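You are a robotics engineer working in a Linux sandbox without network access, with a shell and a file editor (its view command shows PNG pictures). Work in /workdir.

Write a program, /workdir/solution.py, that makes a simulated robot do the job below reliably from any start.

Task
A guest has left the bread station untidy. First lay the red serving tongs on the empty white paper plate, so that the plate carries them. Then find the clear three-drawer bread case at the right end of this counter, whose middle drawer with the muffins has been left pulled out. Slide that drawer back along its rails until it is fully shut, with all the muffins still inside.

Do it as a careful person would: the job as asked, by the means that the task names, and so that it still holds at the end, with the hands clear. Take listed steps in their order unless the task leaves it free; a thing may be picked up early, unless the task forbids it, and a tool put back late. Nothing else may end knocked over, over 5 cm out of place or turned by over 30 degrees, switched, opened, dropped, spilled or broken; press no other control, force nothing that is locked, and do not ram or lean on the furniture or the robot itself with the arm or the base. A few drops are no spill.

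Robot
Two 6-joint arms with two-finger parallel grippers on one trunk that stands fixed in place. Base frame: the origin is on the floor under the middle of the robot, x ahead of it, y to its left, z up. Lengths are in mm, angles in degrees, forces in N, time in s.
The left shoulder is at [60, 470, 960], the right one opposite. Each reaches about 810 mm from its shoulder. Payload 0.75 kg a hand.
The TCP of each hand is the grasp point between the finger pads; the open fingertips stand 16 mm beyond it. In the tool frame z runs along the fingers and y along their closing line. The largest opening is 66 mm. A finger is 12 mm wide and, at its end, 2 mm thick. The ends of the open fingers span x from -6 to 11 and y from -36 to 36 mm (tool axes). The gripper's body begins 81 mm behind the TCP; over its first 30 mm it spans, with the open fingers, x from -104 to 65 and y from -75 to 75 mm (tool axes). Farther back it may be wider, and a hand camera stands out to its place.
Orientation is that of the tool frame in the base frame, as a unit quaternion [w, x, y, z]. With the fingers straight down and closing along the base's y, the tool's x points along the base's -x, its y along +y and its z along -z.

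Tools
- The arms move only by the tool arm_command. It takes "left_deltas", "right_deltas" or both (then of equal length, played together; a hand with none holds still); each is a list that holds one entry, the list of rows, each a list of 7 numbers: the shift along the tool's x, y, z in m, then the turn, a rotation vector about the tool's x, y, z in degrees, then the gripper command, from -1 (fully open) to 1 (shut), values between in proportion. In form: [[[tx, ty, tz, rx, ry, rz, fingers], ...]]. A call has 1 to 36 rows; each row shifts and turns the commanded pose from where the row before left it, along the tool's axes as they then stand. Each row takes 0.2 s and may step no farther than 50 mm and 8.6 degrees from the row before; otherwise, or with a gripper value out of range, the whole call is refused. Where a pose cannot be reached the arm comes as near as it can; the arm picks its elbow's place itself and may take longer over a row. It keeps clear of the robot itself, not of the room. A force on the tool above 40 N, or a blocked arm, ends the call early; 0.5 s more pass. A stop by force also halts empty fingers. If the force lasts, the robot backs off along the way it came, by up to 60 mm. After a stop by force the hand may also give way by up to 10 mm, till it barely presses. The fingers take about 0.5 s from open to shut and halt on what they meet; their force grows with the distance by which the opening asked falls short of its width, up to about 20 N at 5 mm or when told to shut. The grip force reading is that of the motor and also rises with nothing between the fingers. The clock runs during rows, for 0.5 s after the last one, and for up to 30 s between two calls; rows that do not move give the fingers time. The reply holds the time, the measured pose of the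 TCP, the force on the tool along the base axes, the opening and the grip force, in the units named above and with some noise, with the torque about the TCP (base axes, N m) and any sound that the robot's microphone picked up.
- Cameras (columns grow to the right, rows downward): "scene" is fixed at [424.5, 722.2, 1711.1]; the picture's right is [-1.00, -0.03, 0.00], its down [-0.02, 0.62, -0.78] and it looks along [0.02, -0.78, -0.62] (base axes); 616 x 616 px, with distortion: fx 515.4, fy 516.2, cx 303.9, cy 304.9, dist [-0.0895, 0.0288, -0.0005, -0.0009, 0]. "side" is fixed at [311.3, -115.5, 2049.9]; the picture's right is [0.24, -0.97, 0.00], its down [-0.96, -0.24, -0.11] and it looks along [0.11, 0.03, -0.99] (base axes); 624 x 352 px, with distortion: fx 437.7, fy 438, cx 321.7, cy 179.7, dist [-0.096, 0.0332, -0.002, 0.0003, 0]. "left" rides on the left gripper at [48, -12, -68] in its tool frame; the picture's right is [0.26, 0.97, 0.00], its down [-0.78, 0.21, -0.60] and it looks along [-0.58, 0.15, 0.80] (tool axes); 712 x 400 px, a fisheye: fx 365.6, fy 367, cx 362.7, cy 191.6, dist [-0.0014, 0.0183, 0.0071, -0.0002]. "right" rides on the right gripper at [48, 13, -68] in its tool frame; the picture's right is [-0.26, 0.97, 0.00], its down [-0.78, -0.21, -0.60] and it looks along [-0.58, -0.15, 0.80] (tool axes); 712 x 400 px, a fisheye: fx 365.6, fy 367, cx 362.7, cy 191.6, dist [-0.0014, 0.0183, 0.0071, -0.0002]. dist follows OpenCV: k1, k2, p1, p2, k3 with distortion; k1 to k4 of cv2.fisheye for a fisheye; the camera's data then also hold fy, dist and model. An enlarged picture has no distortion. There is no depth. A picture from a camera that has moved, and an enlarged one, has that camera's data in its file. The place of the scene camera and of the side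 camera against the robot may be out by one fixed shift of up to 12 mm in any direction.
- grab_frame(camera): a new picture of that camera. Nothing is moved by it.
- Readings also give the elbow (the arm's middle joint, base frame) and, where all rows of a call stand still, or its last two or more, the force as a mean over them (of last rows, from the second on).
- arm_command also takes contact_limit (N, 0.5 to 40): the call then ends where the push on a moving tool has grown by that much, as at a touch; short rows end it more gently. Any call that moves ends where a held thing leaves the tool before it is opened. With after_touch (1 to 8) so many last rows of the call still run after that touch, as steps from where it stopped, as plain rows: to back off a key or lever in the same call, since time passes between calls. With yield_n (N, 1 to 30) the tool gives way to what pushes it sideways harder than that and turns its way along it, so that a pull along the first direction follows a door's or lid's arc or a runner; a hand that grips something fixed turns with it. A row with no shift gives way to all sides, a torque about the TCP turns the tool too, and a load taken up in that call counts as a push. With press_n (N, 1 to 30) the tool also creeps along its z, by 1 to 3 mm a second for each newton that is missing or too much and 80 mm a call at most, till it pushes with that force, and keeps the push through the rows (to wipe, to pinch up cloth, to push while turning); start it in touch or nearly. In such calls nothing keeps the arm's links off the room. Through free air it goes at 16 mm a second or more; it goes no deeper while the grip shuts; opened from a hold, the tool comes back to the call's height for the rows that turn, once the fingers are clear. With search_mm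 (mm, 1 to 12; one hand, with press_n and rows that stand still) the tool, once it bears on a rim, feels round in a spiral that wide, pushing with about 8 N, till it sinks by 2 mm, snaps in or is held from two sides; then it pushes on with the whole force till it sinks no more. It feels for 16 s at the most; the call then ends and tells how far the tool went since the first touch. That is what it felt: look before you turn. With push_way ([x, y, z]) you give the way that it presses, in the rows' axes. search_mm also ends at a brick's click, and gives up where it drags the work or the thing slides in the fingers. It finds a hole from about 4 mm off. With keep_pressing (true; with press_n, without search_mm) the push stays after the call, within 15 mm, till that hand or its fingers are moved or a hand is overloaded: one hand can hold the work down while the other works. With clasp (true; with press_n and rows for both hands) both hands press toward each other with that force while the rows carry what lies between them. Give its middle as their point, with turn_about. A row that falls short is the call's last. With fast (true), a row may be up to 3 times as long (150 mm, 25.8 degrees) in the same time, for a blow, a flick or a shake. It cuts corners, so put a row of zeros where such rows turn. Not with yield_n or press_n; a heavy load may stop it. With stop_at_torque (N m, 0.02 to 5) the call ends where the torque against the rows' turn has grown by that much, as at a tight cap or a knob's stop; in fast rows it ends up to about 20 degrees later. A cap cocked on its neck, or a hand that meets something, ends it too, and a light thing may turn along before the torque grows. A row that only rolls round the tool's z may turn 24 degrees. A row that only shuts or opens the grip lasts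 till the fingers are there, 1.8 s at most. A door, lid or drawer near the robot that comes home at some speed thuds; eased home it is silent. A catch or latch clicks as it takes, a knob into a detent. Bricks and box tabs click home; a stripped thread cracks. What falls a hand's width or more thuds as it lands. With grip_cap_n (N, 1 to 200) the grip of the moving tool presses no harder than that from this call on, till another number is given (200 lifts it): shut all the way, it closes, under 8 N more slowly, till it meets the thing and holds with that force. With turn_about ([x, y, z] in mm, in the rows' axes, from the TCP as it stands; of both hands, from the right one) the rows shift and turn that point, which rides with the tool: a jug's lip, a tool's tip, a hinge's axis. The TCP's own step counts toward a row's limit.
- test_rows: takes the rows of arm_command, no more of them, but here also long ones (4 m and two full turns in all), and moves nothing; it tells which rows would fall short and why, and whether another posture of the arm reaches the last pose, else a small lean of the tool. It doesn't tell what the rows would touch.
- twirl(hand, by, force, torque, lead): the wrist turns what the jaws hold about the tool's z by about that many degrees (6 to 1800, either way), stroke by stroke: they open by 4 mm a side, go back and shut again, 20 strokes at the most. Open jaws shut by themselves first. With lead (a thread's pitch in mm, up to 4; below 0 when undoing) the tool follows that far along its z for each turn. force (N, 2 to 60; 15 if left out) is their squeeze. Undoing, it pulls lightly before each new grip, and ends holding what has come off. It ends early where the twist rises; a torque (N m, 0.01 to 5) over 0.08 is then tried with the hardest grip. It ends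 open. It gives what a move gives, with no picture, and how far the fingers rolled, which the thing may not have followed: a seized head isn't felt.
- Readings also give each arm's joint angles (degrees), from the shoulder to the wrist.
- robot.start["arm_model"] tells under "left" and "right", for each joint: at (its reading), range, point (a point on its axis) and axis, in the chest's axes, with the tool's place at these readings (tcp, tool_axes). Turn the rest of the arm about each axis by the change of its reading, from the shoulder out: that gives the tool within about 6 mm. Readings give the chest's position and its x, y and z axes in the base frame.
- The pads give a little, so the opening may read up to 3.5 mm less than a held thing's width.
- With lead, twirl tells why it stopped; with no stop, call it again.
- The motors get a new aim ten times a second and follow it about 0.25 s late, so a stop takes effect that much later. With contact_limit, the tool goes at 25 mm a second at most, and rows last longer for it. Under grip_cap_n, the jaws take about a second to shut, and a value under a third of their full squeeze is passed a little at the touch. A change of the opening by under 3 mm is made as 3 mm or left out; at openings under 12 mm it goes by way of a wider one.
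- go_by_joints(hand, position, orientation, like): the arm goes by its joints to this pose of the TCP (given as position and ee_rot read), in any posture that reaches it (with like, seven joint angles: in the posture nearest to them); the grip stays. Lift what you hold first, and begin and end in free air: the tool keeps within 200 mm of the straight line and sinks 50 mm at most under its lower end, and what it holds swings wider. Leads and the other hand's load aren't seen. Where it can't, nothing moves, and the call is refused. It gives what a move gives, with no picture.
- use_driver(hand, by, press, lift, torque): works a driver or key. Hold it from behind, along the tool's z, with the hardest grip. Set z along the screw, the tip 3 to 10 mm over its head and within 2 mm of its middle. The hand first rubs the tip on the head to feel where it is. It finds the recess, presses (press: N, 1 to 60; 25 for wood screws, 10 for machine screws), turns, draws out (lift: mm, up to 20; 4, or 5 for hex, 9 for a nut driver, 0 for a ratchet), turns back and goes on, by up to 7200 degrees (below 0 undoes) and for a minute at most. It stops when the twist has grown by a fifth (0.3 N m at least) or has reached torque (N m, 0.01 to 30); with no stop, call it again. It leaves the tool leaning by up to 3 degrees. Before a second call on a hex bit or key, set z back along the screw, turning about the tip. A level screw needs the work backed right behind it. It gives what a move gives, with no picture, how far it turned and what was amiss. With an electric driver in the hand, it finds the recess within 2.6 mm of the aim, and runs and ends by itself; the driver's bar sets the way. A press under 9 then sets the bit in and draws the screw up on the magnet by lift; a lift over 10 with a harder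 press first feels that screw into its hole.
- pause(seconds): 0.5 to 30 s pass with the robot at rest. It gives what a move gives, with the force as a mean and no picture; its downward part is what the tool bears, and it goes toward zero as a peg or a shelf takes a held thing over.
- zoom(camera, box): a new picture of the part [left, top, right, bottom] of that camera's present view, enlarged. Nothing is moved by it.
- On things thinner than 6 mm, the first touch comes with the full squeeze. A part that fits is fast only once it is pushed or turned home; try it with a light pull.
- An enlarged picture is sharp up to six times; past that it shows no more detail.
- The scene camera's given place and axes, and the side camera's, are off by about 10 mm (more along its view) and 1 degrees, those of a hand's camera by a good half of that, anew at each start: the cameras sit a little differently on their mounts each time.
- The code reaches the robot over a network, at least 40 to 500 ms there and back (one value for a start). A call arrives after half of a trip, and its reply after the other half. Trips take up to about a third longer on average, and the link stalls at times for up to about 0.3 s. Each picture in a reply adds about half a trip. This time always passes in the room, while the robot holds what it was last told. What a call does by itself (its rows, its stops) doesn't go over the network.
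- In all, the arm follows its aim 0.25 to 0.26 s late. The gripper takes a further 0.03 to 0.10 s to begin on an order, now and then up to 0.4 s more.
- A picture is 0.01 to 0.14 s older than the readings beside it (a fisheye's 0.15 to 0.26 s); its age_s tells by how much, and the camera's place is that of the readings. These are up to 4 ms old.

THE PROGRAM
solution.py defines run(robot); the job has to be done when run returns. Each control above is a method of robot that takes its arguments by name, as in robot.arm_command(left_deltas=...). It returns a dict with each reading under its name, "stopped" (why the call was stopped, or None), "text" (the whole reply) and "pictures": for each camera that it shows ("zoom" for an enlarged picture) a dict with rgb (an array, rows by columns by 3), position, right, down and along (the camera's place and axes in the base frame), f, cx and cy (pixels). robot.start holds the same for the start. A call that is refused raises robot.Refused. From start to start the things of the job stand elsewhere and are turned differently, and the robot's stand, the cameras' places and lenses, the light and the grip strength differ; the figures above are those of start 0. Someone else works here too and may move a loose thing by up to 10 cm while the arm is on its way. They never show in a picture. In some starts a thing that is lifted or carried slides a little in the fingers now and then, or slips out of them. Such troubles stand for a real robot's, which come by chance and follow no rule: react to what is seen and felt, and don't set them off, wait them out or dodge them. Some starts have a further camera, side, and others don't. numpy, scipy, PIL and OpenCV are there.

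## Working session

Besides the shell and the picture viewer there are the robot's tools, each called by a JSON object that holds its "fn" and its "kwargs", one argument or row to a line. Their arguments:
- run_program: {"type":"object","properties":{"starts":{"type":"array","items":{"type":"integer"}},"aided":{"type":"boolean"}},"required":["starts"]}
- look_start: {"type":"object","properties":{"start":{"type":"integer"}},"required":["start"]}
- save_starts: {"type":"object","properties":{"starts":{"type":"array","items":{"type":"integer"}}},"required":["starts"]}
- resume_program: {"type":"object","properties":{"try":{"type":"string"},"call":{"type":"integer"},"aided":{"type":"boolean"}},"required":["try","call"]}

Start 0 reads:
time_s: 0.0
left_position: [300.1, 469.8, 1157.9]
left_ee_rot: [-0.004, -0.001, 1.0, 0.001]
left_ft_force: [-0.4, -0.3, -0.2]
left_ft_torque: [0.01, 0.05, 0.01]
left_gripper_width: 66.0
left_grip_force: 0.0
left_joint angles: [0.1, -19.3, 0.0, 90.9, -0.1, 108.8, 0.1]
left_elbow: [17.1, 470.0, 1262.9]
right_position: [300.1, -470.2, 1157.2]
right_ee_rot: [-0.004, -0.001, 1.0, -0.001]
right_ft_force: [0.3, -0.1, 1.0]
right_ft_torque: [0.0, -0.03, -0.01]
right_gripper_width: 66.0
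right_grip_force: 0.1
right_joint angles: [0.1, -19.3, 0.0, 91.0, -0.1, 108.8, -0.1]
right_elbow: [16.9, -470.1, 1263.0]
chest position: [-0.1, -0.0, 960.1]
chest axes: [[1.0, 0.0, 0.0], [0.0, 1.0, 0.0], [0.0, 0.0, 1.0]]
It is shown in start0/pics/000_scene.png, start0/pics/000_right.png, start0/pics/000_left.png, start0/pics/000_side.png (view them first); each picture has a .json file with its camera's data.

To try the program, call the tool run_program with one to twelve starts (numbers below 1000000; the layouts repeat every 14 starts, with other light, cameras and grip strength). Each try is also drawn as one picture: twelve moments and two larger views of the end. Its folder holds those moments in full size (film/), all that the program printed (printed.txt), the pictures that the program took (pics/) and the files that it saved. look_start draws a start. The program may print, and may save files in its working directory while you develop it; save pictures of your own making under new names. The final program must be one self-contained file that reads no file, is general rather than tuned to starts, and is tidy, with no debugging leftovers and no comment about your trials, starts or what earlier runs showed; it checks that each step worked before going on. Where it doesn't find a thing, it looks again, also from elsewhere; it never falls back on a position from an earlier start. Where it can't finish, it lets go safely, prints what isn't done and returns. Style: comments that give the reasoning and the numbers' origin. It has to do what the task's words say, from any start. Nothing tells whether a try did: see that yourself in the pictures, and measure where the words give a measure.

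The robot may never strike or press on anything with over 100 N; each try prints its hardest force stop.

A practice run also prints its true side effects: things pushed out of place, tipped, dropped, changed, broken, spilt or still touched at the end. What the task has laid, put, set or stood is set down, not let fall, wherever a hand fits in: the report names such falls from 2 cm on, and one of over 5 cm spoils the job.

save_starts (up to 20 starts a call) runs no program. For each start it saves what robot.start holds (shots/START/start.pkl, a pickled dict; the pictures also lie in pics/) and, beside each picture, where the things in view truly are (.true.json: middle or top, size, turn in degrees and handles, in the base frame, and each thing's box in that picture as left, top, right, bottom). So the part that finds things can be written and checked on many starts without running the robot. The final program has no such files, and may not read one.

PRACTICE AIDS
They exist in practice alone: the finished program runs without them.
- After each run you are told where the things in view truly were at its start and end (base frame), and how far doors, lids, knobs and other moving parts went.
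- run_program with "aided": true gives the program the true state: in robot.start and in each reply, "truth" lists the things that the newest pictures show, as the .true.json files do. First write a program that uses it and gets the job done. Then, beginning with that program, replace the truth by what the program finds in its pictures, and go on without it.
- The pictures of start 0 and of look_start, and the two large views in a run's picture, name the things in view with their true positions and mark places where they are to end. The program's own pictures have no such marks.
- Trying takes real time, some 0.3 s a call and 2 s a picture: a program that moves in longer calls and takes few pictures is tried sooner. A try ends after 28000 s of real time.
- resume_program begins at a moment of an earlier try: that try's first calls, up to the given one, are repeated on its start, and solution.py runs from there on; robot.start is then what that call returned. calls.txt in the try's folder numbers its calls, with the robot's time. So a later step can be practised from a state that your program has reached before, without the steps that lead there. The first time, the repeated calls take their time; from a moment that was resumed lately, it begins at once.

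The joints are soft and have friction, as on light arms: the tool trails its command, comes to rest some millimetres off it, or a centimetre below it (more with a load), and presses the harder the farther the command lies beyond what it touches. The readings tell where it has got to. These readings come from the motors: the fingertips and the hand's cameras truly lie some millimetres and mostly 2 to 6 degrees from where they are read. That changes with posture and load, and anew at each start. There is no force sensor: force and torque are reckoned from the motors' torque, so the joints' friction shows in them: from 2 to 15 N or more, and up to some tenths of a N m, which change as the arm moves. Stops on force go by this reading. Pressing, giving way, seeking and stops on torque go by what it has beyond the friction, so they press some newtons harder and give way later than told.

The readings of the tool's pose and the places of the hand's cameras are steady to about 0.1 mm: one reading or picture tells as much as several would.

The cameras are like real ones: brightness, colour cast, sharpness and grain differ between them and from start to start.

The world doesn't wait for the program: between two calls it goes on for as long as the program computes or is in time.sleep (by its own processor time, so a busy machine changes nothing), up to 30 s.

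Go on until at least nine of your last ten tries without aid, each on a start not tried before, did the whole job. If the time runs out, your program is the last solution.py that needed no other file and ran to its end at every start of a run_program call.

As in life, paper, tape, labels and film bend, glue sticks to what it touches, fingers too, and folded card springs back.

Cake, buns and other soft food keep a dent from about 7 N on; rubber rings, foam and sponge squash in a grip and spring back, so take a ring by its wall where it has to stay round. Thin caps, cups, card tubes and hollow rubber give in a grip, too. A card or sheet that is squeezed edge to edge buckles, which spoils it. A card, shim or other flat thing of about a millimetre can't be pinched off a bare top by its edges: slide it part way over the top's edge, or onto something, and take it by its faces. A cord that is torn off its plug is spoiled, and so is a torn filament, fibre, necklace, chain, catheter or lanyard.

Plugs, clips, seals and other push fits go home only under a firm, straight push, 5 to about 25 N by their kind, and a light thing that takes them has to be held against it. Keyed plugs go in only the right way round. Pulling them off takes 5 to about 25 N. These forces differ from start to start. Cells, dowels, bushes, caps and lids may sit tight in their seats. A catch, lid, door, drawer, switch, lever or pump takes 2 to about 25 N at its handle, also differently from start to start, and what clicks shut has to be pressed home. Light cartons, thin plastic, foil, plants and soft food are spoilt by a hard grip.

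```bash
cd /workdir; ls -laR . | head -50; cat start0/pics/*.json; nproc; free -g; python3 -V; pip list 2>/dev/null
```

```text
.:
total 16
drwxr-xr-x  4 agent agent 4096 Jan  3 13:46 .
drwxr-xr-x 22 root  root  4096 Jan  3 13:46 ..
drwxr-xr-x  2 agent agent 4096 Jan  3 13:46 pics
drwxr-xr-x  3 agent agent 4096 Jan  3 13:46 start0

./pics:
total 8
drwxr-xr-x 2 agent agent 4096 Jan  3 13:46 .
drwxr-xr-x 4 agent agent 4096 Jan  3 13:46 ..

./start0:
total 12
drwxr-xr-x 3 agent agent 4096 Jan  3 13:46 .
drwxr-xr-x 4 agent agent 4096 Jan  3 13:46 ..
drwxr-xr-x 2 agent agent 4096 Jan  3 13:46 pics

./start0/pics:
total 1680
drwxr-xr-x 2 agent agent   4096 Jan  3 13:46 .
drwxr-xr-x 3 agent agent   4096 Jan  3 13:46 ..
-rw-r--r-- 1 agent agent    273 Jan  1  1970 000_left.json
-rw-r--r-- 1 agent agent 417397 Jan  1  1970 000_left.png
-rw-r--r-- 1 agent agent    275 Jan  1  1970 000_right.json
-rw-r--r-- 1 agent agent 433454 Jan  1  1970 000_right.png
-rw-r--r-- 1 agent agent    275 Jan  1  1970 000_scene.json
-rw-r--r-- 1 agent agent 513421 Jan  1  1970 000_scene.png
-rw-r--r-- 1 agent agent    274 Jan  1  1970 000_side.json
-rw-r--r-- 1 agent agent 326131 Jan  1  1970 000_side.png
{"position": [252.5, 456.2, 1226.4], "right": [-0.2573, 0.9663, 0.0032], "down": [0.7794, 0.2056, 0.5919], "along": [0.5713, 0.1548, -0.8061], "f": 365.6, "cx": 362.7, "cy": 191.6, "fy": 367.0, "dist": [-0.0014, 0.0183, 0.0071, -0.0002], "model": "fisheye", "age_s": 0.236}{"position": [253.3, -457.3, 1225.7], "right": [0.2539, 0.9672, -0.004], "down": [0.7813, -0.2027, 0.5904], "along": [0.5701, -0.1531, -0.8071], "f": 365.6, "cx": 362.7, "cy": 191.6, "fy": 367.0, "dist": [-0.0014, 0.0183, 0.0071, -0.0002], "model": "fisheye", "age_s": 0.203}{"position": [424.5, 722.2, 1711.1], "right": [-0.9995, -0.0315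, 0.0], "down": [-0.0197, 0.6247, -0.7806], "along": [0.0246, -0.7802, -0.625], "f": 515.4, "cx": 303.9, "cy": 304.9, "fy": 516.2, "dist": [-0.0895, 0.0288, -0.0005, -0.0009, 0], "model": "radial", "age_s": 0.09}{"position": [311.3, -115.5, 2049.9], "right": [0.2411, -0.9705, 0.0], "down": [-0.9644, -0.2396, -0.1117], "along": [0.1085, 0.0269, -0.9937], "f": 437.7, "cx": 321.7, "cy": 179.7, "fy": 438.0, "dist": [-0.096, 0.0332, -0.002, 0.0003, 0], "model": "radial", "age_s": 0.108}2
               total        used        free      shared  buff/cache   available
Mem:               3           0           3           0           0           3
Swap:              0           0           0
Python 3.13.15
```

View /workdir/start0/pics/000_scene.png

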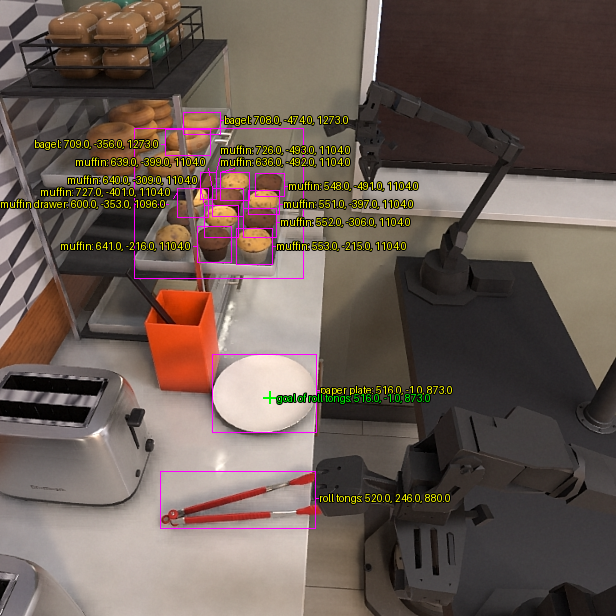

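View /workdir/start0/pics/000_right.png

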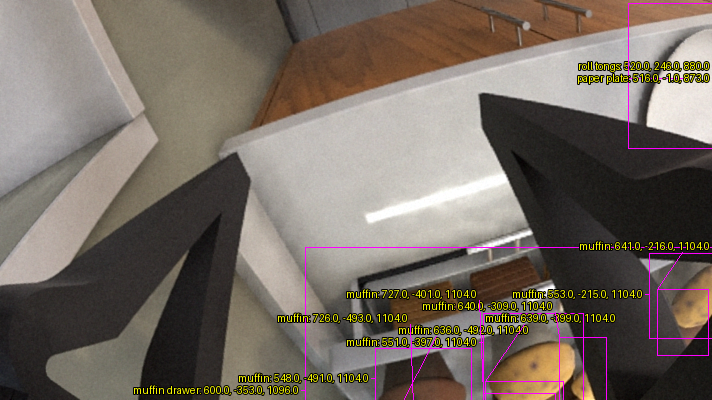

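View /workdir/start0/pics/000_left.png

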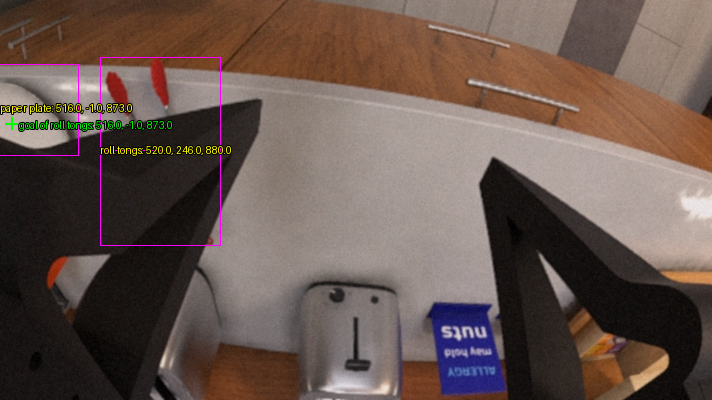

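View /workdir/start0/pics/000_side.png

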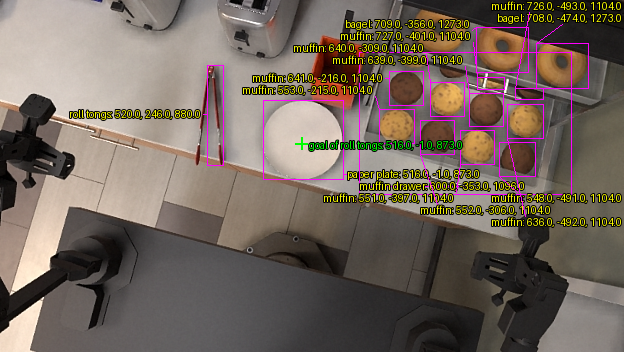

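{"fn": "save_starts", "kwargs": {
  "starts": [0,1,2,3,4,5,6,7,8,9,10,11,12,13,14,15,16,17,18,19]
}}

```text
shots/0: start.pkl, pics/000_scene.true.json, pics/000_right.true.json, pics/000_left.true.json, pics/000_side.true.json
shots/1: start.pkl, pics/000_scene.true.json, pics/000_right.true.json, pics/000_left.true.json, pics/000_side.true.json
shots/2: start.pkl, pics/000_scene.true.json, pics/000_right.true.json, pics/000_left.true.json, pics/000_side.true.json
shots/3: start.pkl, pics/000_scene.true.json, pics/000_right.true.json, pics/000_left.true.json, pics/000_side.true.json
shots/4: start.pkl, pics/000_scene.true.json, pics/000_right.true.json, pics/000_left.true.json, pics/000_side.true.json
shots/5: start.pkl, pics/000_scene.true.json, pics/000_right.true.json, pics/000_left.true.json, pics/000_side.true.json
shots/6: start.pkl, pics/000_scene.true.json, pics/000_right.true.json, pics/000_left.true.json, pics/000_side.true.json
shots/7: start.pkl, pics/000_scene.true.json, pics/000_right.true.json, pics/000_left.true.json, pics/000_side.true.json
shots/8: start.pkl, pics/000_scene.true.json, pics/000_right.true.json, pics/000_left.true.json, pics/000_side.true.json
shots/9: start.pkl, pics/000_scene.true.json, pics/000_right.true.json, pics/000_left.true.json, pics/000_side.true.json
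shots/10: start.pkl, pics/000_scene.true.json, pics/000_right.true.json, pics/000_left.true.json, pics/000_side.true.json
shots/11: start.pkl, pics/000_scene.true.json, pics/000_right.true.json, pics/000_left.true.json, pics/000_side.true.json
shots/12: start.pkl, pics/000_scene.true.json, pics/000_right.true.json, pics/000_left.true.json, pics/000_side.true.json
shots/13: start.pkl, pics/000_scene.true.json, pics/000_right.true.json, pics/000_left.true.json, pics/000_side.true.json
shots/14: start.pkl, pics/000_scene.true.json, pics/000_right.true.json, pics/000_left.true.json, pics/000_side.true.json
shots/15: start.pkl, pics/000_scene.true.json, pics/000_right.true.json, pics/000_left.true.json, pics/000_side.true.json
shots/16: start.pkl, pics/000_scene.true.json, pics/000_right.true.json, pics/000_left.true.json, pics/000_side.true.json
shots/17: start.pkl, pics/000_scene.true.json, pics/000_right.true.json, pics/000_left.true.json, pics/000_side.true.json
shots/18: start.pkl, pics/000_scene.true.json, pics/000_right.true.json, pics/000_left.true.json, pics/000_side.true.json
shots/19: start.pkl, pics/000_scene.true.json, pics/000_right.true.json, pics/000_left.true.json, pics/000_side.true.json
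```

```bash
cd /workdir; ls shots/0 shots/0/pics; cat shots/0/pics/000_scene.true.json; echo; python3 -c "
import pickle,numpy as np
s=pickle.load(open('shots/0/start.pkl','rb'))
for k,v in s.items():
    if k=='pictures':
        for c,p in v.items(): print(c,{a:(b if a!='rgb' else b.shape) for a,b in p.items()})
    else: print(k,repr(v))
"; python3 -c "
import cv2,scipy,numpy,PIL;print(cv2.__version__,scipy.__version__,numpy.__version__,PIL.__version__)
try:
    import matplotlib; print(matplotlib.__version__)
except Exception as e: print(e)
"
```

```text
shots/0:
pics
start.pkl

shots/0/pics:
000_left.json
000_left.png
000_left.true.json
000_right.json
000_right.png
000_right.true.json
000_scene.json
000_scene.png
000_scene.true.json
000_side.json
000_side.png
000_side.true.json
{"time_s": 0.0, "things": [{"name": "roll tongs", "centre": [520.0, 246.0, 880.0], "size": [269.0, 45.0, 30.0], "yaw": -165.0, "tilt": 0, "foot_top_z": [865.0, 895.0], "handles": [[547.0, 268.0, 880.0]], "box": [160, 471, 315, 528]}, {"name": "paper plate", "centre": [516.0, -1.0, 873.0], "size": [216.0, 216.0, 17.0], "yaw": -91.0, "tilt": 0, "foot_top_z": [865.0, 882.0], "box": [212, 354, 316, 432]}, {"name": "muffin drawer", "centre": [600.0, -353.0, 1096.0], "handles": [[463.0, -350.0, 1096.0]], "moves": "slides", "axis": [-1.0, 0.02, 0.0], "now": 150.0, "shut_open": [0.0, 230.0], "box": [134, 128, 303, 278]}, {"name": "muffin", "centre": [548.0, -491.0, 1104.0], "size": [76.0, 76.0, 68.0], "yaw": -13.0, "tilt": 0, "foot_top_z": [1070.0, 1138.0], "box": [255, 173, 284, 196]}, {"name": "muffin", "centre": [551.0, -397.0, 1104.0], "size": [76.0, 76.0, 68.0], "yaw": 11.0, "tilt": 0, "foot_top_z": [1070.0, 1138.0], "box": [248, 190, 279, 214]}, {"name": "muffin", "centre": [552.0, -306.0, 1104.0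], "size": [76.0, 76.0, 68.0], "yaw": 176.0, "tilt": 0, "foot_top_z": [1070.0, 1138.0], "box": [243, 208, 276, 237]}, {"name": "muffin", "centre": [636.0, -492.0, 1104.0], "size": [76.0, 76.0, 68.0], "yaw": -116.0, "tilt": 0, "foot_top_z": [1070.0, 1138.0], "box": [220, 172, 249, 200]}, {"name": "muffin", "centre": [639.0, -399.0, 1104.0], "size": [76.0, 76.0, 68.0], "yaw": 85.0, "tilt": 0, "foot_top_z": [1070.0, 1138.0], "box": [212, 188, 243, 216]}, {"name": "muffin", "centre": [553.0, -215.0, 1104.0], "size": [76.0, 76.0, 68.0], "yaw": 133.0, "tilt": 0, "foot_top_z": [1070.0, 1138.0], "box": [236, 228, 272, 264]}, {"name": "muffin", "centre": [640.0, -309.0, 1104.0], "size": [76.0, 76.0, 68.0], "yaw": 72.0, "tilt": 0, "foot_top_z": [1070.0, 1138.0], "box": [204, 205, 238, 237]}, {"name": "bagel", "centre": [708.0, -474.0, 1273.0], "corners": [[744.0, -507.0, 1273.0], [742.0, -438.0, 1273.0], [673.0, -441.0, 1273.0], [676.0, -509.0, 1273.0]], "top_z": 1288.0, "box": [183, 112, 220, 134]}, {"name": "muffin", "centre": [641.0, -216.0, 1104.0], "size": [76.0, 76.0, 68.0], "yaw": 47.0, "tilt": 0, "foot_top_z": [1070.0, 1138.0], "box": [197, 226, 231, 262]}, {"name": "muffin", "centre": [726.0, -493.0, 1104.0], "size": [76.0, 76.0, 68.0], "yaw": -87.0, "tilt": 0, "foot_top_z": [1070.0, 1138.0], "box": [200, 172, 216, 199]}, {"name": "muffin", "centre": [727.0, -401.0, 1104.0], "size": [76.0, 76.0, 68.0], "yaw": 95.0, "tilt": 0, "foot_top_z": [1070.0, 1138.0], "box": [177, 188, 208, 217]}, {"name": "bagel", "centre": [709.0, -356.0, 1273.0], "corners": [[748.0, -385.0, 1273.0], [738.0, -317.0, 1273.0], [670.0, -327.0, 1273.0], [681.0, -395.0, 1273.0]], "top_z": 1288.0, "box": [165, 129, 210, 155]}]}
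stopped None
text 'time_s: 0.0\nleft_position: [300.1, 469.8, 1157.9]\nleft_ee_rot: [-0.004, -0.001, 1.0, 0.001]\nleft_ft_force: [-0.4, -0.3, -0.2]\nleft_ft_torque: [0.01, 0.05, 0.01]\nleft_gripper_width: 66.0\nleft_grip_force: 0.0\nleft_joint angles: [0.1, -19.3, 0.0, 90.9, -0.1, 108.8, 0.1]\nleft_elbow: [17.1, 470.0, 1262.9]\nright_position: [300.1, -470.2, 1157.2]\nright_ee_rot: [-0.004, -0.001, 1.0, -0.001]\nright_ft_force: [0.3, -0.1, 1.0]\nright_ft_torque: [0.0, -0.03, -0.01]\nright_gripper_width: 66.0\nright_grip_force: 0.1\nright_joint angles: [0.1, -19.3, 0.0, 91.0, -0.1, 108.8, -0.1]\nright_elbow: [16.9, -470.1, 1263.0]\nchest position: [-0.1, -0.0, 960.1]\nchest axes: [[1.0, 0.0, 0.0], [0.0, 1.0, 0.0], [0.0, 0.0, 1.0]]'
time_s 0.0
left_position [300.1, 469.8, 1157.9]
left_ee_rot [-0.004, -0.001, 1.0, 0.001]
left_ft_force [-0.4, -0.3, -0.2]
left_ft_torque [0.01, 0.05, 0.01]
left_gripper_width 66.0
left_grip_force 0.0
left_joint angles [0.1, -19.3, 0.0, 90.9, -0.1, 108.8, 0.1]
left_elbow [17.1, 470.0, 1262.9]
right_position [300.1, -470.2, 1157.2]
right_ee_rot [-0.004, -0.001, 1.0, -0.001]
right_ft_force [0.3, -0.1, 1.0]
right_ft_torque [0.0, -0.03, -0.01]
right_gripper_width 66.0
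right_grip_force 0.1
right_joint angles [0.1, -19.3, 0.0, 91.0, -0.1, 108.8, -0.1]
right_elbow [16.9, -470.1, 1263.0]
chest position [-0.1, -0.0, 960.1]
chest axes [[1.0, 0.0, 0.0], [0.0, 1.0, 0.0], [0.0, 0.0, 1.0]]
scene {'position': array([ 424.5,  722.2, 1711.1]), 'right': array([-0.9995, -0.0315,  0.    ]), 'down': array([-0.0197,  0.6247, -0.7806]), 'along': array([ 0.0246, -0.7802, -0.625 ]), 'f': 515.4, 'cx': 303.9, 'cy': 304.9, 'fy': 516.2, 'dist': array([-0.0895,  0.0288, -0.0005, -0.0009,  0.    ]), 'model': 'radial', 'age_s': 0.09, 'rgb': (616, 616, 3)}
right {'position': array([ 253.3, -457.3, 1225.7]), 'right': array([ 0.2539,  0.9672, -0.004 ]), 'down': array([ 0.7813, -0.2027,  0.5904]), 'along': array([ 0.5701, -0.1531, -0.8071]), 'f': 365.6, 'cx': 362.7, 'cy': 191.6, 'fy': 367.0, 'dist': array([-0.0014,  0.0183,  0.0071, -0.0002]), 'model': 'fisheye', 'age_s': 0.203, 'rgb': (400, 712, 3)}
left {'position': array([ 252.5,  456.2, 1226.4]), 'right': array([-0.2573,  0.9663,  0.0032]), 'down': array([0.7794, 0.2056, 0.5919]), 'along': array([ 0.5713,  0.1548, -0.8061]), 'f': 365.6, 'cx': 362.7, 'cy': 191.6, 'fy': 367.0, 'dist': array([-0.0014,  0.0183,  0.0071, -0.0002]), 'model': 'fisheye', 'age_s': 0.236, 'rgb': (400, 712, 3)}
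side {'position': array([ 311.3, -115.5, 2049.9]), 'right': array([ 0.2411, -0.9705,  0.    ]), 'down': array([-0.9644, -0.2396, -0.1117]), 'along': array([ 0.1085,  0.0269, -0.9937]), 'f': 437.7, 'cx': 321.7, 'cy': 179.7, 'fy': 438.0, 'dist': array([-0.096 ,  0.0332, -0.002 ,  0.0003,  0.    ]), 'model': 'radial', 'age_s': 0.108, 'rgb': (352, 624, 3)}
arm_model {'left': {'at': [0.14, -19.33, 0.0, 90.91, -0.08, 108.83, 0.12], 'range': [[-175.0, 175.0], [-104.0, 70.0], [0.0, 0.0], [2.0, 178.0], [-175.0, 175.0], [-105.0, 126.0], [-175.0, 175.0]], 'point': [[60.0, 470.0, -48.1], [60.0, 470.0, 0.0], [60.0, 470.0, 0.0], [16.9, 470.1, 302.8], [206.6, 469.6, 366.0], [301.5, 469.4, 397.6], [300.8, 469.6, 292.9]], 'axis': [[0.0, 0.0, -1.0], [0.0024, 1.0, 0.0], [0.0, 0.0, 0.0], [0.0024, 1.0, 0.0], [-0.9488, 0.0023, -0.316], [0.0019, 1.0, 0.0014], [0.0071, -0.0014, 1.0]], 'slides': [False, False, False, False, False, False, False], 'tcp': [300.2, 469.7, 197.9], 'tool_axes': [[-1.0, -0.001, 0.0063], [-0.001, 1.0, 0.0014], [-0.0063, 0.0014, -1.0]]}, 'right': {'at': [0.06, -19.31, 0.0, 91.0, -0.11, 108.84, -0.14], 'range': [[-175.0, 175.0], [-104.0, 70.0], [0.0, 0.0], [2.0, 178.0], [-175.0, 175.0], [-105.0, 126.0], [-175.0, 175.0]], 'point': [[60.0, -470.0, -48.0], [60.0, -470.0, 0.0], [60.0, -470.0, 0.0], [17.0, -470.0, 302.8], [206.9, -469.8, 365.6], [301.8, -469.7, 397.1], [300.8, -469.9, 292.3]], 'axis': [[0.0, 0.0, 1.0], [-0.0011, 1.0, 0.0], [0.0, 0.0, 0.0], [-0.0011, 1.0, 0.0], [0.9494, 0.001, 0.3141], [-0.0004, 1.0, -0.0019], [-0.0093, -0.0019, -1.0]], 'slides': [False, False, False, False, False, False, False], 'tcp': [300.0, -470.1, 197.3], 'tool_axes': [[-1.0, -0.0021, 0.0085], [-0.0021, 1.0, -0.0019], [-0.0085, -0.0019, -1.0]]}}
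4.12.0 1.16.1 2.3.5 12.3.0
No module named 'matplotlib'
```

```bash
cd /workdir; cat > summ.py <<'E'
import pickle,json,glob,numpy as np,sys
for n in sorted(int(d.split('/')[1]) for d in glob.glob('shots/*')):
    s=pickle.load(open(f'shots/{n}/start.pkl','rb'))
    th={}
    for f in glob.glob(f'shots/{n}/pics/*.true.json'):
        for t in json.load(open(f))['things']:
            if t['name'] not in('muffin','bagel'): th[t['name']]=t
    print(n,list(s['pictures']),s['left_position'],s['right_position'],'scene',s['pictures']['scene']['position'],s['pictures']['scene']['along'],s['pictures']['scene']['rgb'].shape, s['pictures']['scene']['f'])
    for k,t in th.items():
        print('    ',{a:b for a,b in t.items() if a not in('box','tilt','moves')})
E
python3 summ.py
python3 -c "
import cv2,numpy as np
for a,rng in (('a',range(0,6)),('b',range(6,12)),('c',range(12,18))):
    ims=[cv2.resize(cv2.imread(f'shots/{n}/pics/000_scene.png'),(616,616)) for n in rng]
    cv2.imwrite(f'pics/m_{a}.png',np.vstack([np.hstack(ims[:3]),np.hstack(ims[3:])]))
"
```

```text
0 ['scene', 'right', 'left', 'side'] [300.1, 469.8, 1157.9] [300.1, -470.2, 1157.2] scene [ 424.5  722.2 1711.1] [ 0.0246 -0.7802 -0.625 ] (616, 616, 3) 515.4
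     {'name': 'roll tongs', 'centre': [520.0, 246.0, 880.0], 'size': [269.0, 45.0, 30.0], 'yaw': -165.0, 'foot_top_z': [865.0, 895.0], 'handles': [[547.0, 268.0, 880.0]]}
     {'name': 'paper plate', 'centre': [516.0, -1.0, 873.0], 'size': [216.0, 216.0, 17.0], 'yaw': -91.0, 'foot_top_z': [865.0, 882.0]}
     {'name': 'muffin drawer', 'centre': [600.0, -353.0, 1096.0], 'handles': [[463.0, -350.0, 1096.0]], 'axis': [-1.0, 0.02, 0.0], 'now': 150.0, 'shut_open': [0.0, 230.0]}
1 ['scene', 'right', 'left', 'side'] [299.9, 470.6, 1157.6] [300.2, -470.3, 1158.2] scene [ 552.2  809.4 1590.3] [-0.1878 -0.8462 -0.4987] (616, 616, 3) 577.0
     {'name': 'roll tongs', 'centre': [520.0, 225.0, 880.0], 'size': [269.0, 45.0, 30.0], 'yaw': 24.0, 'foot_top_z': [865.0, 895.0], 'handles': [[497.0, 199.0, 880.0]]}
     {'name': 'paper plate', 'centre': [498.0, 19.0, 873.0], 'size': [216.0, 216.0, 17.0], 'yaw': -86.0, 'foot_top_z': [865.0, 882.0]}
     {'name': 'muffin drawer', 'centre': [609.0, -325.0, 1096.0], 'handles': [[472.0, -334.0, 1096.0]], 'axis': [-1.0, -0.06, 0.0], 'now': 150.0, 'shut_open': [0.0, 230.0]}
     {'name': 'bread toaster browning dial', 'centre': [658.0, 529.0, 903.0], 'handles': [[657.0, 529.0, 903.0]], 'axis': [1.0, 0.06, 0.0], 'pivot': [664.0, 530.0, 903.0], 'now': 100.0, 'shut_open': [0.0, 250.0]}
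2 ['scene', 'right', 'left', 'side'] [299.8, 470.1, 1157.9] [300.0, -469.6, 1157.8] scene [ 389.2  733.3 1720.1] [ 0.1135 -0.7987 -0.591 ] (616, 616, 3) 576.4
     {'name': 'roll tongs', 'centre': [591.0, 187.0, 880.0], 'size': [269.0, 45.0, 30.0], 'yaw': 174.0, 'foot_top_z': [865.0, 895.0], 'handles': [[624.0, 198.0, 880.0]]}
     {'name': 'paper plate', 'centre': [564.0, 3.0, 873.0], 'size': [216.0, 216.0, 17.0], 'yaw': -91.0, 'foot_top_z': [865.0, 882.0]}
     {'name': 'muffin drawer', 'centre': [648.0, -348.0, 1096.0], 'handles': [[511.0, -346.0, 1096.0]], 'axis': [-1.0, 0.02, 0.0], 'now': 150.0, 'shut_open': [0.0, 230.0]}
3 ['scene', 'right', 'left', 'side'] [299.9, 470.1, 1157.5] [300.2, -470.3, 1157.3] scene [ 377.9  628.3 1855.6] [-0.0251 -0.679  -0.7337] (616, 616, 3) 506.3
     {'name': 'roll tongs', 'centre': [453.0, 281.0, 878.0], 'size': [269.0, 45.0, 30.0], 'yaw': -36.0, 'foot_top_z': [859.0, 897.0], 'handles': [[418.0, 288.0, 877.0]]}
     {'name': 'paper plate', 'centre': [460.0, -46.0, 873.0], 'size': [216.0, 216.0, 17.0], 'yaw': -90.0, 'foot_top_z': [865.0, 882.0]}
     {'name': 'muffin drawer', 'centre': [549.0, -396.0, 1096.0], 'handles': [[412.0, -396.0, 1096.0]], 'axis': [-1.0, 0.0, 0.0], 'now': 150.0, 'shut_open': [0.0, 230.0]}
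4 ['scene', 'right', 'left', 'side'] [300.3, 469.4, 1157.2] [300.2, -470.1, 1157.5] scene [ 160.9 1043.7 1829.5] [ 0.1625 -0.809  -0.5649] (616, 616, 3) 647.6
     {'name': 'roll tongs', 'centre': [506.0, 266.0, 880.0], 'size': [269.0, 45.0, 30.0], 'yaw': -108.0, 'foot_top_z': [865.0, 895.0], 'handles': [[502.0, 300.0, 880.0]]}
     {'name': 'paper plate', 'centre': [481.0, -13.0, 873.0], 'size': [216.0, 216.0, 17.0], 'yaw': -92.0, 'foot_top_z': [865.0, 882.0]}
     {'name': 'muffin drawer', 'centre': [557.0, -367.0, 1096.0], 'handles': [[419.0, -361.0, 1096.0]], 'axis': [-1.0, 0.04, 0.0], 'now': 150.0, 'shut_open': [0.0, 230.0]}
5 ['scene', 'right', 'left', 'side'] [300.3, 470.6, 1157.0] [300.0, -470.5, 1157.3] scene [ 159.7 -572.7 1854.7] [ 0.3756  0.4962 -0.7828] (616, 616, 3) 501.7
     {'name': 'roll tongs', 'centre': [487.0, 247.0, 880.0], 'size': [269.0, 45.0, 30.0], 'yaw': 64.0, 'foot_top_z': [865.0, 895.0], 'handles': [[487.0, 212.0, 880.0]]}
     {'name': 'paper plate', 'centre': [522.0, -40.0, 873.0], 'size': [216.0, 216.0, 17.0], 'yaw': -87.0, 'foot_top_z': [865.0, 882.0]}
     {'name': 'muffin drawer', 'centre': [628.0, -386.0, 1096.0], 'handles': [[491.0, -392.0, 1096.0]], 'axis': [-1.0, -0.04, 0.0], 'now': 150.0, 'shut_open': [0.0, 230.0]}
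6 ['scene', 'right', 'left', 'side'] [300.5, 470.6, 1156.9] [300.3, -469.9, 1157.8] scene [ 355.8 1035.8 1909.1] [ 0.0662 -0.7789 -0.6237] (616, 616, 3) 641.7
     {'name': 'roll tongs', 'centre': [505.0, 322.0, 880.0], 'size': [269.0, 45.0, 30.0], 'yaw': 40.0, 'foot_top_z': [865.0, 895.0], 'handles': [[490.0, 291.0, 880.0]]}
     {'name': 'paper plate', 'centre': [490.0, 22.0, 873.0], 'size': [216.0, 216.0, 17.0], 'yaw': -84.0, 'foot_top_z': [865.0, 882.0]}
     {'name': 'muffin drawer', 'centre': [616.0, -317.0, 1096.0], 'handles': [[480.0, -331.0, 1096.0]], 'axis': [-0.99, -0.1, 0.0], 'now': 150.0, 'shut_open': [0.0, 230.0]}
     {'name': 'bread toaster browning dial', 'centre': [628.0, 539.0, 903.0], 'handles': [[627.0, 539.0, 903.0]], 'axis': [0.99, 0.1, 0.0], 'pivot': [634.0, 540.0, 903.0], 'now': 100.0, 'shut_open': [0.0, 250.0]}
     {'name': 'bread toaster cancel button', 'centre': [625.0, 599.0, 903.0], 'handles': [[624.0, 599.0, 903.0]], 'axis': [0.99, 0.1, 0.0], 'now': -0.0, 'shut_open': [0.0, 2.0]}
7 ['scene', 'right', 'left', 'side'] [300.1, 469.4, 1157.2] [300.1, -469.8, 1157.2] scene [ 351.5  559.5 1976.2] [ 0.0579 -0.6969 -0.7149] (616, 616, 3) 622.9
     {'name': 'roll tongs', 'centre': [512.0, -4.0, 880.0], 'size': [269.0, 45.0, 30.0], 'yaw': 174.0, 'foot_top_z': [865.0, 895.0], 'handles': [[545.0, 8.0, 880.0]]}
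     {'name': 'paper plate', 'centre': [492.0, -200.0, 873.0], 'size': [216.0, 216.0, 17.0], 'yaw': -95.0, 'foot_top_z': [865.0, 882.0]}
     {'name': 'muffin drawer', 'centre': [553.0, -556.0, 1096.0], 'handles': [[416.0, -545.0, 1096.0]], 'axis': [-1.0, 0.08, 0.0], 'now': 150.0, 'shut_open': [0.0, 230.0]}
8 ['scene', 'right', 'left', 'side'] [300.0, 469.5, 1157.0] [300.2, -469.4, 1157.3] scene [ 592.5  552.6 1871.3] [-0.2211 -0.5857 -0.7798] (616, 616, 3) 511.1
     {'name': 'roll tongs', 'centre': [502.0, 188.0, 880.0], 'size': [269.0, 45.0, 30.0], 'yaw': 153.0, 'foot_top_z': [865.0, 895.0], 'handles': [[537.0, 187.0, 880.0]]}
     {'name': 'paper plate', 'centre': [488.0, -26.0, 873.0], 'size': [216.0, 216.0, 17.0], 'yaw': -90.0, 'foot_top_z': [865.0, 882.0]}
     {'name': 'muffin drawer', 'centre': [576.0, -376.0, 1096.0], 'handles': [[439.0, -375.0, 1096.0]], 'axis': [-1.0, 0.01, 0.0], 'now': 150.0, 'shut_open': [0.0, 230.0]}
9 ['scene', 'right', 'left', 'side'] [299.8, 470.4, 1156.8] [300.3, -470.3, 1158.0] scene [ 447.4  705.  1723. ] [-0.0363 -0.7305 -0.6819] (616, 616, 3) 459.2
     {'name': 'roll tongs', 'centre': [493.0, 308.0, 880.0], 'size': [269.0, 45.0, 30.0], 'yaw': -38.0, 'foot_top_z': [865.0, 895.0], 'handles': [[459.0, 316.0, 880.0]]}
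     {'name': 'paper plate', 'centre': [482.0, 29.0, 873.0], 'size': [216.0, 216.0, 17.0], 'yaw': -90.0, 'foot_top_z': [865.0, 882.0]}
     {'name': 'muffin drawer', 'centre': [570.0, -322.0, 1096.0], 'handles': [[433.0, -321.0, 1096.0]], 'axis': [-1.0, 0.01, 0.0], 'now': 150.0, 'shut_open': [0.0, 230.0]}
10 ['scene', 'right', 'left', 'side'] [300.5, 469.8, 1157.5] [299.8, -469.9, 1157.4] scene [ 456.8 1023.7 1936.5] [-0.0421 -0.796  -0.6038] (616, 616, 3) 689.7
     {'name': 'roll tongs', 'centre': [503.0, 183.0, 880.0], 'size': [269.0, 45.0, 30.0], 'yaw': 132.0, 'foot_top_z': [865.0, 895.0], 'handles': [[535.0, 169.0, 880.0]]}
     {'name': 'paper plate', 'centre': [491.0, -73.0, 873.0], 'size': [216.0, 216.0, 17.0], 'yaw': -96.0, 'foot_top_z': [865.0, 882.0]}
     {'name': 'muffin drawer', 'centre': [546.0, -430.0, 1096.0], 'handles': [[410.0, -416.0, 1096.0]], 'axis': [-0.99, 0.1, 0.0], 'now': 150.0, 'shut_open': [0.0, 230.0]}
11 ['scene', 'right', 'left', 'side'] [300.0, 470.5, 1157.5] [300.5, -470.6, 1157.1] scene [ 411.8  681.8 1752.4] [-0.0457 -0.7083 -0.7044] (616, 616, 3) 469.6
     {'name': 'roll tongs', 'centre': [450.0, 283.0, 880.0], 'size': [269.0, 45.0, 30.0], 'yaw': 57.0, 'foot_top_z': [865.0, 895.0], 'handles': [[444.0, 248.0, 880.0]]}
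     {'name': 'paper plate', 'centre': [473.0, 38.0, 873.0], 'size': [216.0, 216.0, 17.0], 'yaw': -86.0, 'foot_top_z': [865.0, 882.0]}
     {'name': 'muffin drawer', 'centre': [585.0, -306.0, 1096.0], 'handles': [[447.0, -314.0, 1096.0]], 'axis': [-1.0, -0.06, 0.0], 'now': 150.0, 'shut_open': [0.0, 230.0]}
     {'name': 'bread toaster browning dial', 'centre': [632.0, 549.0, 903.0], 'handles': [[632.0, 549.0, 903.0]], 'axis': [1.0, 0.06, 0.0], 'pivot': [638.0, 549.0, 903.0], 'now': 100.0, 'shut_open': [0.0, 250.0]}
     {'name': 'bread toaster cancel button', 'centre': [632.0, 609.0, 903.0], 'handles': [[631.0, 609.0, 903.0]], 'axis': [1.0, 0.06, 0.0], 'now': -0.0, 'shut_open': [0.0, 2.0]}
12 ['scene', 'right', 'left', 'side'] [300.3, 470.7, 1157.0] [300.0, -470.2, 1157.2] scene [ 350.   582.7 1883.3] [ 0.0958 -0.6306 -0.7701] (616, 616, 3) 500.6
     {'name': 'roll tongs', 'centre': [519.0, 250.0, 880.0], 'size': [269.0, 45.0, 30.0], 'yaw': -26.0, 'foot_top_z': [865.0, 895.0], 'handles': [[484.0, 251.0, 880.0]]}
     {'name': 'paper plate', 'centre': [506.0, 7.0, 873.0], 'size': [216.0, 216.0, 17.0], 'yaw': -83.0, 'foot_top_z': [865.0, 882.0]}
     {'name': 'muffin drawer', 'centre': [638.0, -329.0, 1096.0], 'handles': [[502.0, -346.0, 1096.0]], 'axis': [-0.99, -0.12, 0.0], 'now': 150.0, 'shut_open': [0.0, 230.0]}
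     {'name': 'bread toaster browning dial', 'centre': [635.0, 527.0, 903.0], 'handles': [[635.0, 527.0, 903.0]], 'axis': [0.99, 0.12, 0.0], 'pivot': [641.0, 527.0, 903.0], 'now': 100.0, 'shut_open': [0.0, 250.0]}
13 ['scene', 'right', 'left', 'side'] [299.9, 469.8, 1157.7] [300.4, -469.8, 1157.0] scene [ 306.4  622.  1827.6] [ 0.096  -0.7036 -0.7041] (616, 616, 3) 527.0
     {'name': 'roll tongs', 'centre': [493.0, 253.0, 880.0], 'size': [269.0, 45.0, 30.0], 'yaw': -98.0, 'foot_top_z': [865.0, 895.0], 'handles': [[483.0, 286.0, 880.0]]}
     {'name': 'paper plate', 'centre': [529.0, -19.0, 873.0], 'size': [216.0, 216.0, 17.0], 'yaw': -90.0, 'foot_top_z': [865.0, 882.0]}
     {'name': 'muffin drawer', 'centre': [619.0, -369.0, 1096.0], 'handles': [[482.0, -369.0, 1096.0]], 'axis': [-1.0, 0.0, 0.0], 'now': 150.0, 'shut_open': [0.0, 230.0]}
14 ['scene', 'right', 'left', 'side'] [300.2, 469.5, 1157.8] [299.9, -470.1, 1157.4] scene [ 556.6  551.4 1870.5] [-0.1623 -0.5846 -0.7949] (616, 616, 3) 487.0
     {'name': 'roll tongs', 'centre': [520.0, 246.0, 880.0], 'size': [269.0, 45.0, 30.0], 'yaw': -165.0, 'foot_top_z': [865.0, 895.0], 'handles': [[547.0, 268.0, 880.0]]}
     {'name': 'paper plate', 'centre': [516.0, -1.0, 873.0], 'size': [216.0, 216.0, 17.0], 'yaw': -91.0, 'foot_top_z': [865.0, 882.0]}
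     {'name': 'muffin drawer', 'centre': [600.0, -353.0, 1096.0], 'handles': [[463.0, -350.0, 1096.0]], 'axis': [-1.0, 0.02, 0.0], 'now': 150.0, 'shut_open': [0.0, 230.0]}
15 ['scene', 'right', 'left', 'side'] [300.2, 470.4, 1157.7] [300.4, -470.6, 1158.4] scene [ 172.9  513.8 1875.1] [ 0.2559 -0.6018 -0.7565] (616, 616, 3) 516.9
     {'name': 'roll tongs', 'centre': [520.0, 225.0, 880.0], 'size': [269.0, 45.0, 30.0], 'yaw': 24.0, 'foot_top_z': [865.0, 895.0], 'handles': [[497.0, 199.0, 880.0]]}
     {'name': 'paper plate', 'centre': [498.0, 19.0, 873.0], 'size': [216.0, 216.0, 17.0], 'yaw': -86.0, 'foot_top_z': [865.0, 882.0]}
     {'name': 'muffin drawer', 'centre': [609.0, -325.0, 1096.0], 'handles': [[472.0, -334.0, 1096.0]], 'axis': [-1.0, -0.06, 0.0], 'now': 150.0, 'shut_open': [0.0, 230.0]}
     {'name': 'bread toaster browning dial', 'centre': [658.0, 529.0, 903.0], 'handles': [[657.0, 529.0, 903.0]], 'axis': [1.0, 0.06, 0.0], 'pivot': [664.0, 530.0, 903.0], 'now': 100.0, 'shut_open': [0.0, 250.0]}
16 ['scene', 'right', 'left', 'side'] [299.8, 470.2, 1157.7] [300.1, -469.7, 1157.8] scene [ 385.4  683.3 1779.2] [ 0.1133 -0.7564 -0.6442] (616, 616, 3) 567.2
     {'name': 'roll tongs', 'centre': [591.0, 187.0, 880.0], 'size': [269.0, 45.0, 30.0], 'yaw': 174.0, 'foot_top_z': [865.0, 895.0], 'handles': [[624.0, 198.0, 880.0]]}
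     {'name': 'paper plate', 'centre': [564.0, 3.0, 873.0], 'size': [216.0, 216.0, 17.0], 'yaw': -91.0, 'foot_top_z': [865.0, 882.0]}
     {'name': 'muffin drawer', 'centre': [648.0, -348.0, 1096.0], 'handles': [[511.0, -346.0, 1096.0]], 'axis': [-1.0, 0.02, 0.0], 'now': 150.0, 'shut_open': [0.0, 230.0]}
17 ['scene', 'right', 'left', 'side'] [300.0, 470.1, 1157.3] [300.3, -470.2, 1157.3] scene [ 469.2  717.9 1755.5] [-0.0702 -0.7396 -0.6694] (616, 616, 3) 482.8
     {'name': 'roll tongs', 'centre': [453.0, 281.0, 878.0], 'size': [269.0, 45.0, 30.0], 'yaw': -36.0, 'foot_top_z': [859.0, 897.0], 'handles': [[418.0, 288.0, 877.0]]}
     {'name': 'paper plate', 'centre': [460.0, -46.0, 873.0], 'size': [216.0, 216.0, 17.0], 'yaw': -90.0, 'foot_top_z': [865.0, 882.0]}
     {'name': 'muffin drawer', 'centre': [549.0, -396.0, 1096.0], 'handles': [[412.0, -396.0, 1096.0]], 'axis': [-1.0, 0.0, 0.0], 'now': 150.0, 'shut_open': [0.0, 230.0]}
18 ['scene', 'right', 'left', 'side'] [300.1, 469.5, 1157.0] [300.0, -470.1, 1157.4] scene [ 423.1  702.2 1737.7] [-0.0312 -0.7275 -0.6854] (616, 616, 3) 455.7
     {'name': 'roll tongs', 'centre': [506.0, 266.0, 880.0], 'size': [269.0, 45.0, 30.0], 'yaw': -108.0, 'foot_top_z': [865.0, 895.0], 'handles': [[502.0, 300.0, 880.0]]}
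     {'name': 'paper plate', 'centre': [481.0, -13.0, 873.0], 'size': [216.0, 216.0, 17.0], 'yaw': -92.0, 'foot_top_z': [865.0, 882.0]}
     {'name': 'muffin drawer', 'centre': [557.0, -367.0, 1096.0], 'handles': [[419.0, -361.0, 1096.0]], 'axis': [-1.0, 0.04, 0.0], 'now': 150.0, 'shut_open': [0.0, 230.0]}
19 ['scene', 'right', 'left', 'side'] [300.2, 470.4, 1157.1] [299.9, -470.1, 1157.4] scene [ 188.4  555.9 1885. ] [ 0.2142 -0.6389 -0.7389] (616, 616, 3) 517.6
     {'name': 'roll tongs', 'centre': [487.0, 247.0, 880.0], 'size': [269.0, 45.0, 30.0], 'yaw': 64.0, 'foot_top_z': [865.0, 895.0], 'handles': [[487.0, 212.0, 880.0]]}
     {'name': 'paper plate', 'centre': [522.0, -40.0, 873.0], 'size': [216.0, 216.0, 17.0], 'yaw': -87.0, 'foot_top_z': [865.0, 882.0]}
     {'name': 'muffin drawer', 'centre': [628.0, -386.0, 1096.0], 'handles': [[491.0, -392.0, 1096.0]], 'axis': [-1.0, -0.04, 0.0], 'now': 150.0, 'shut_open': [0.0, 230.0]}
```

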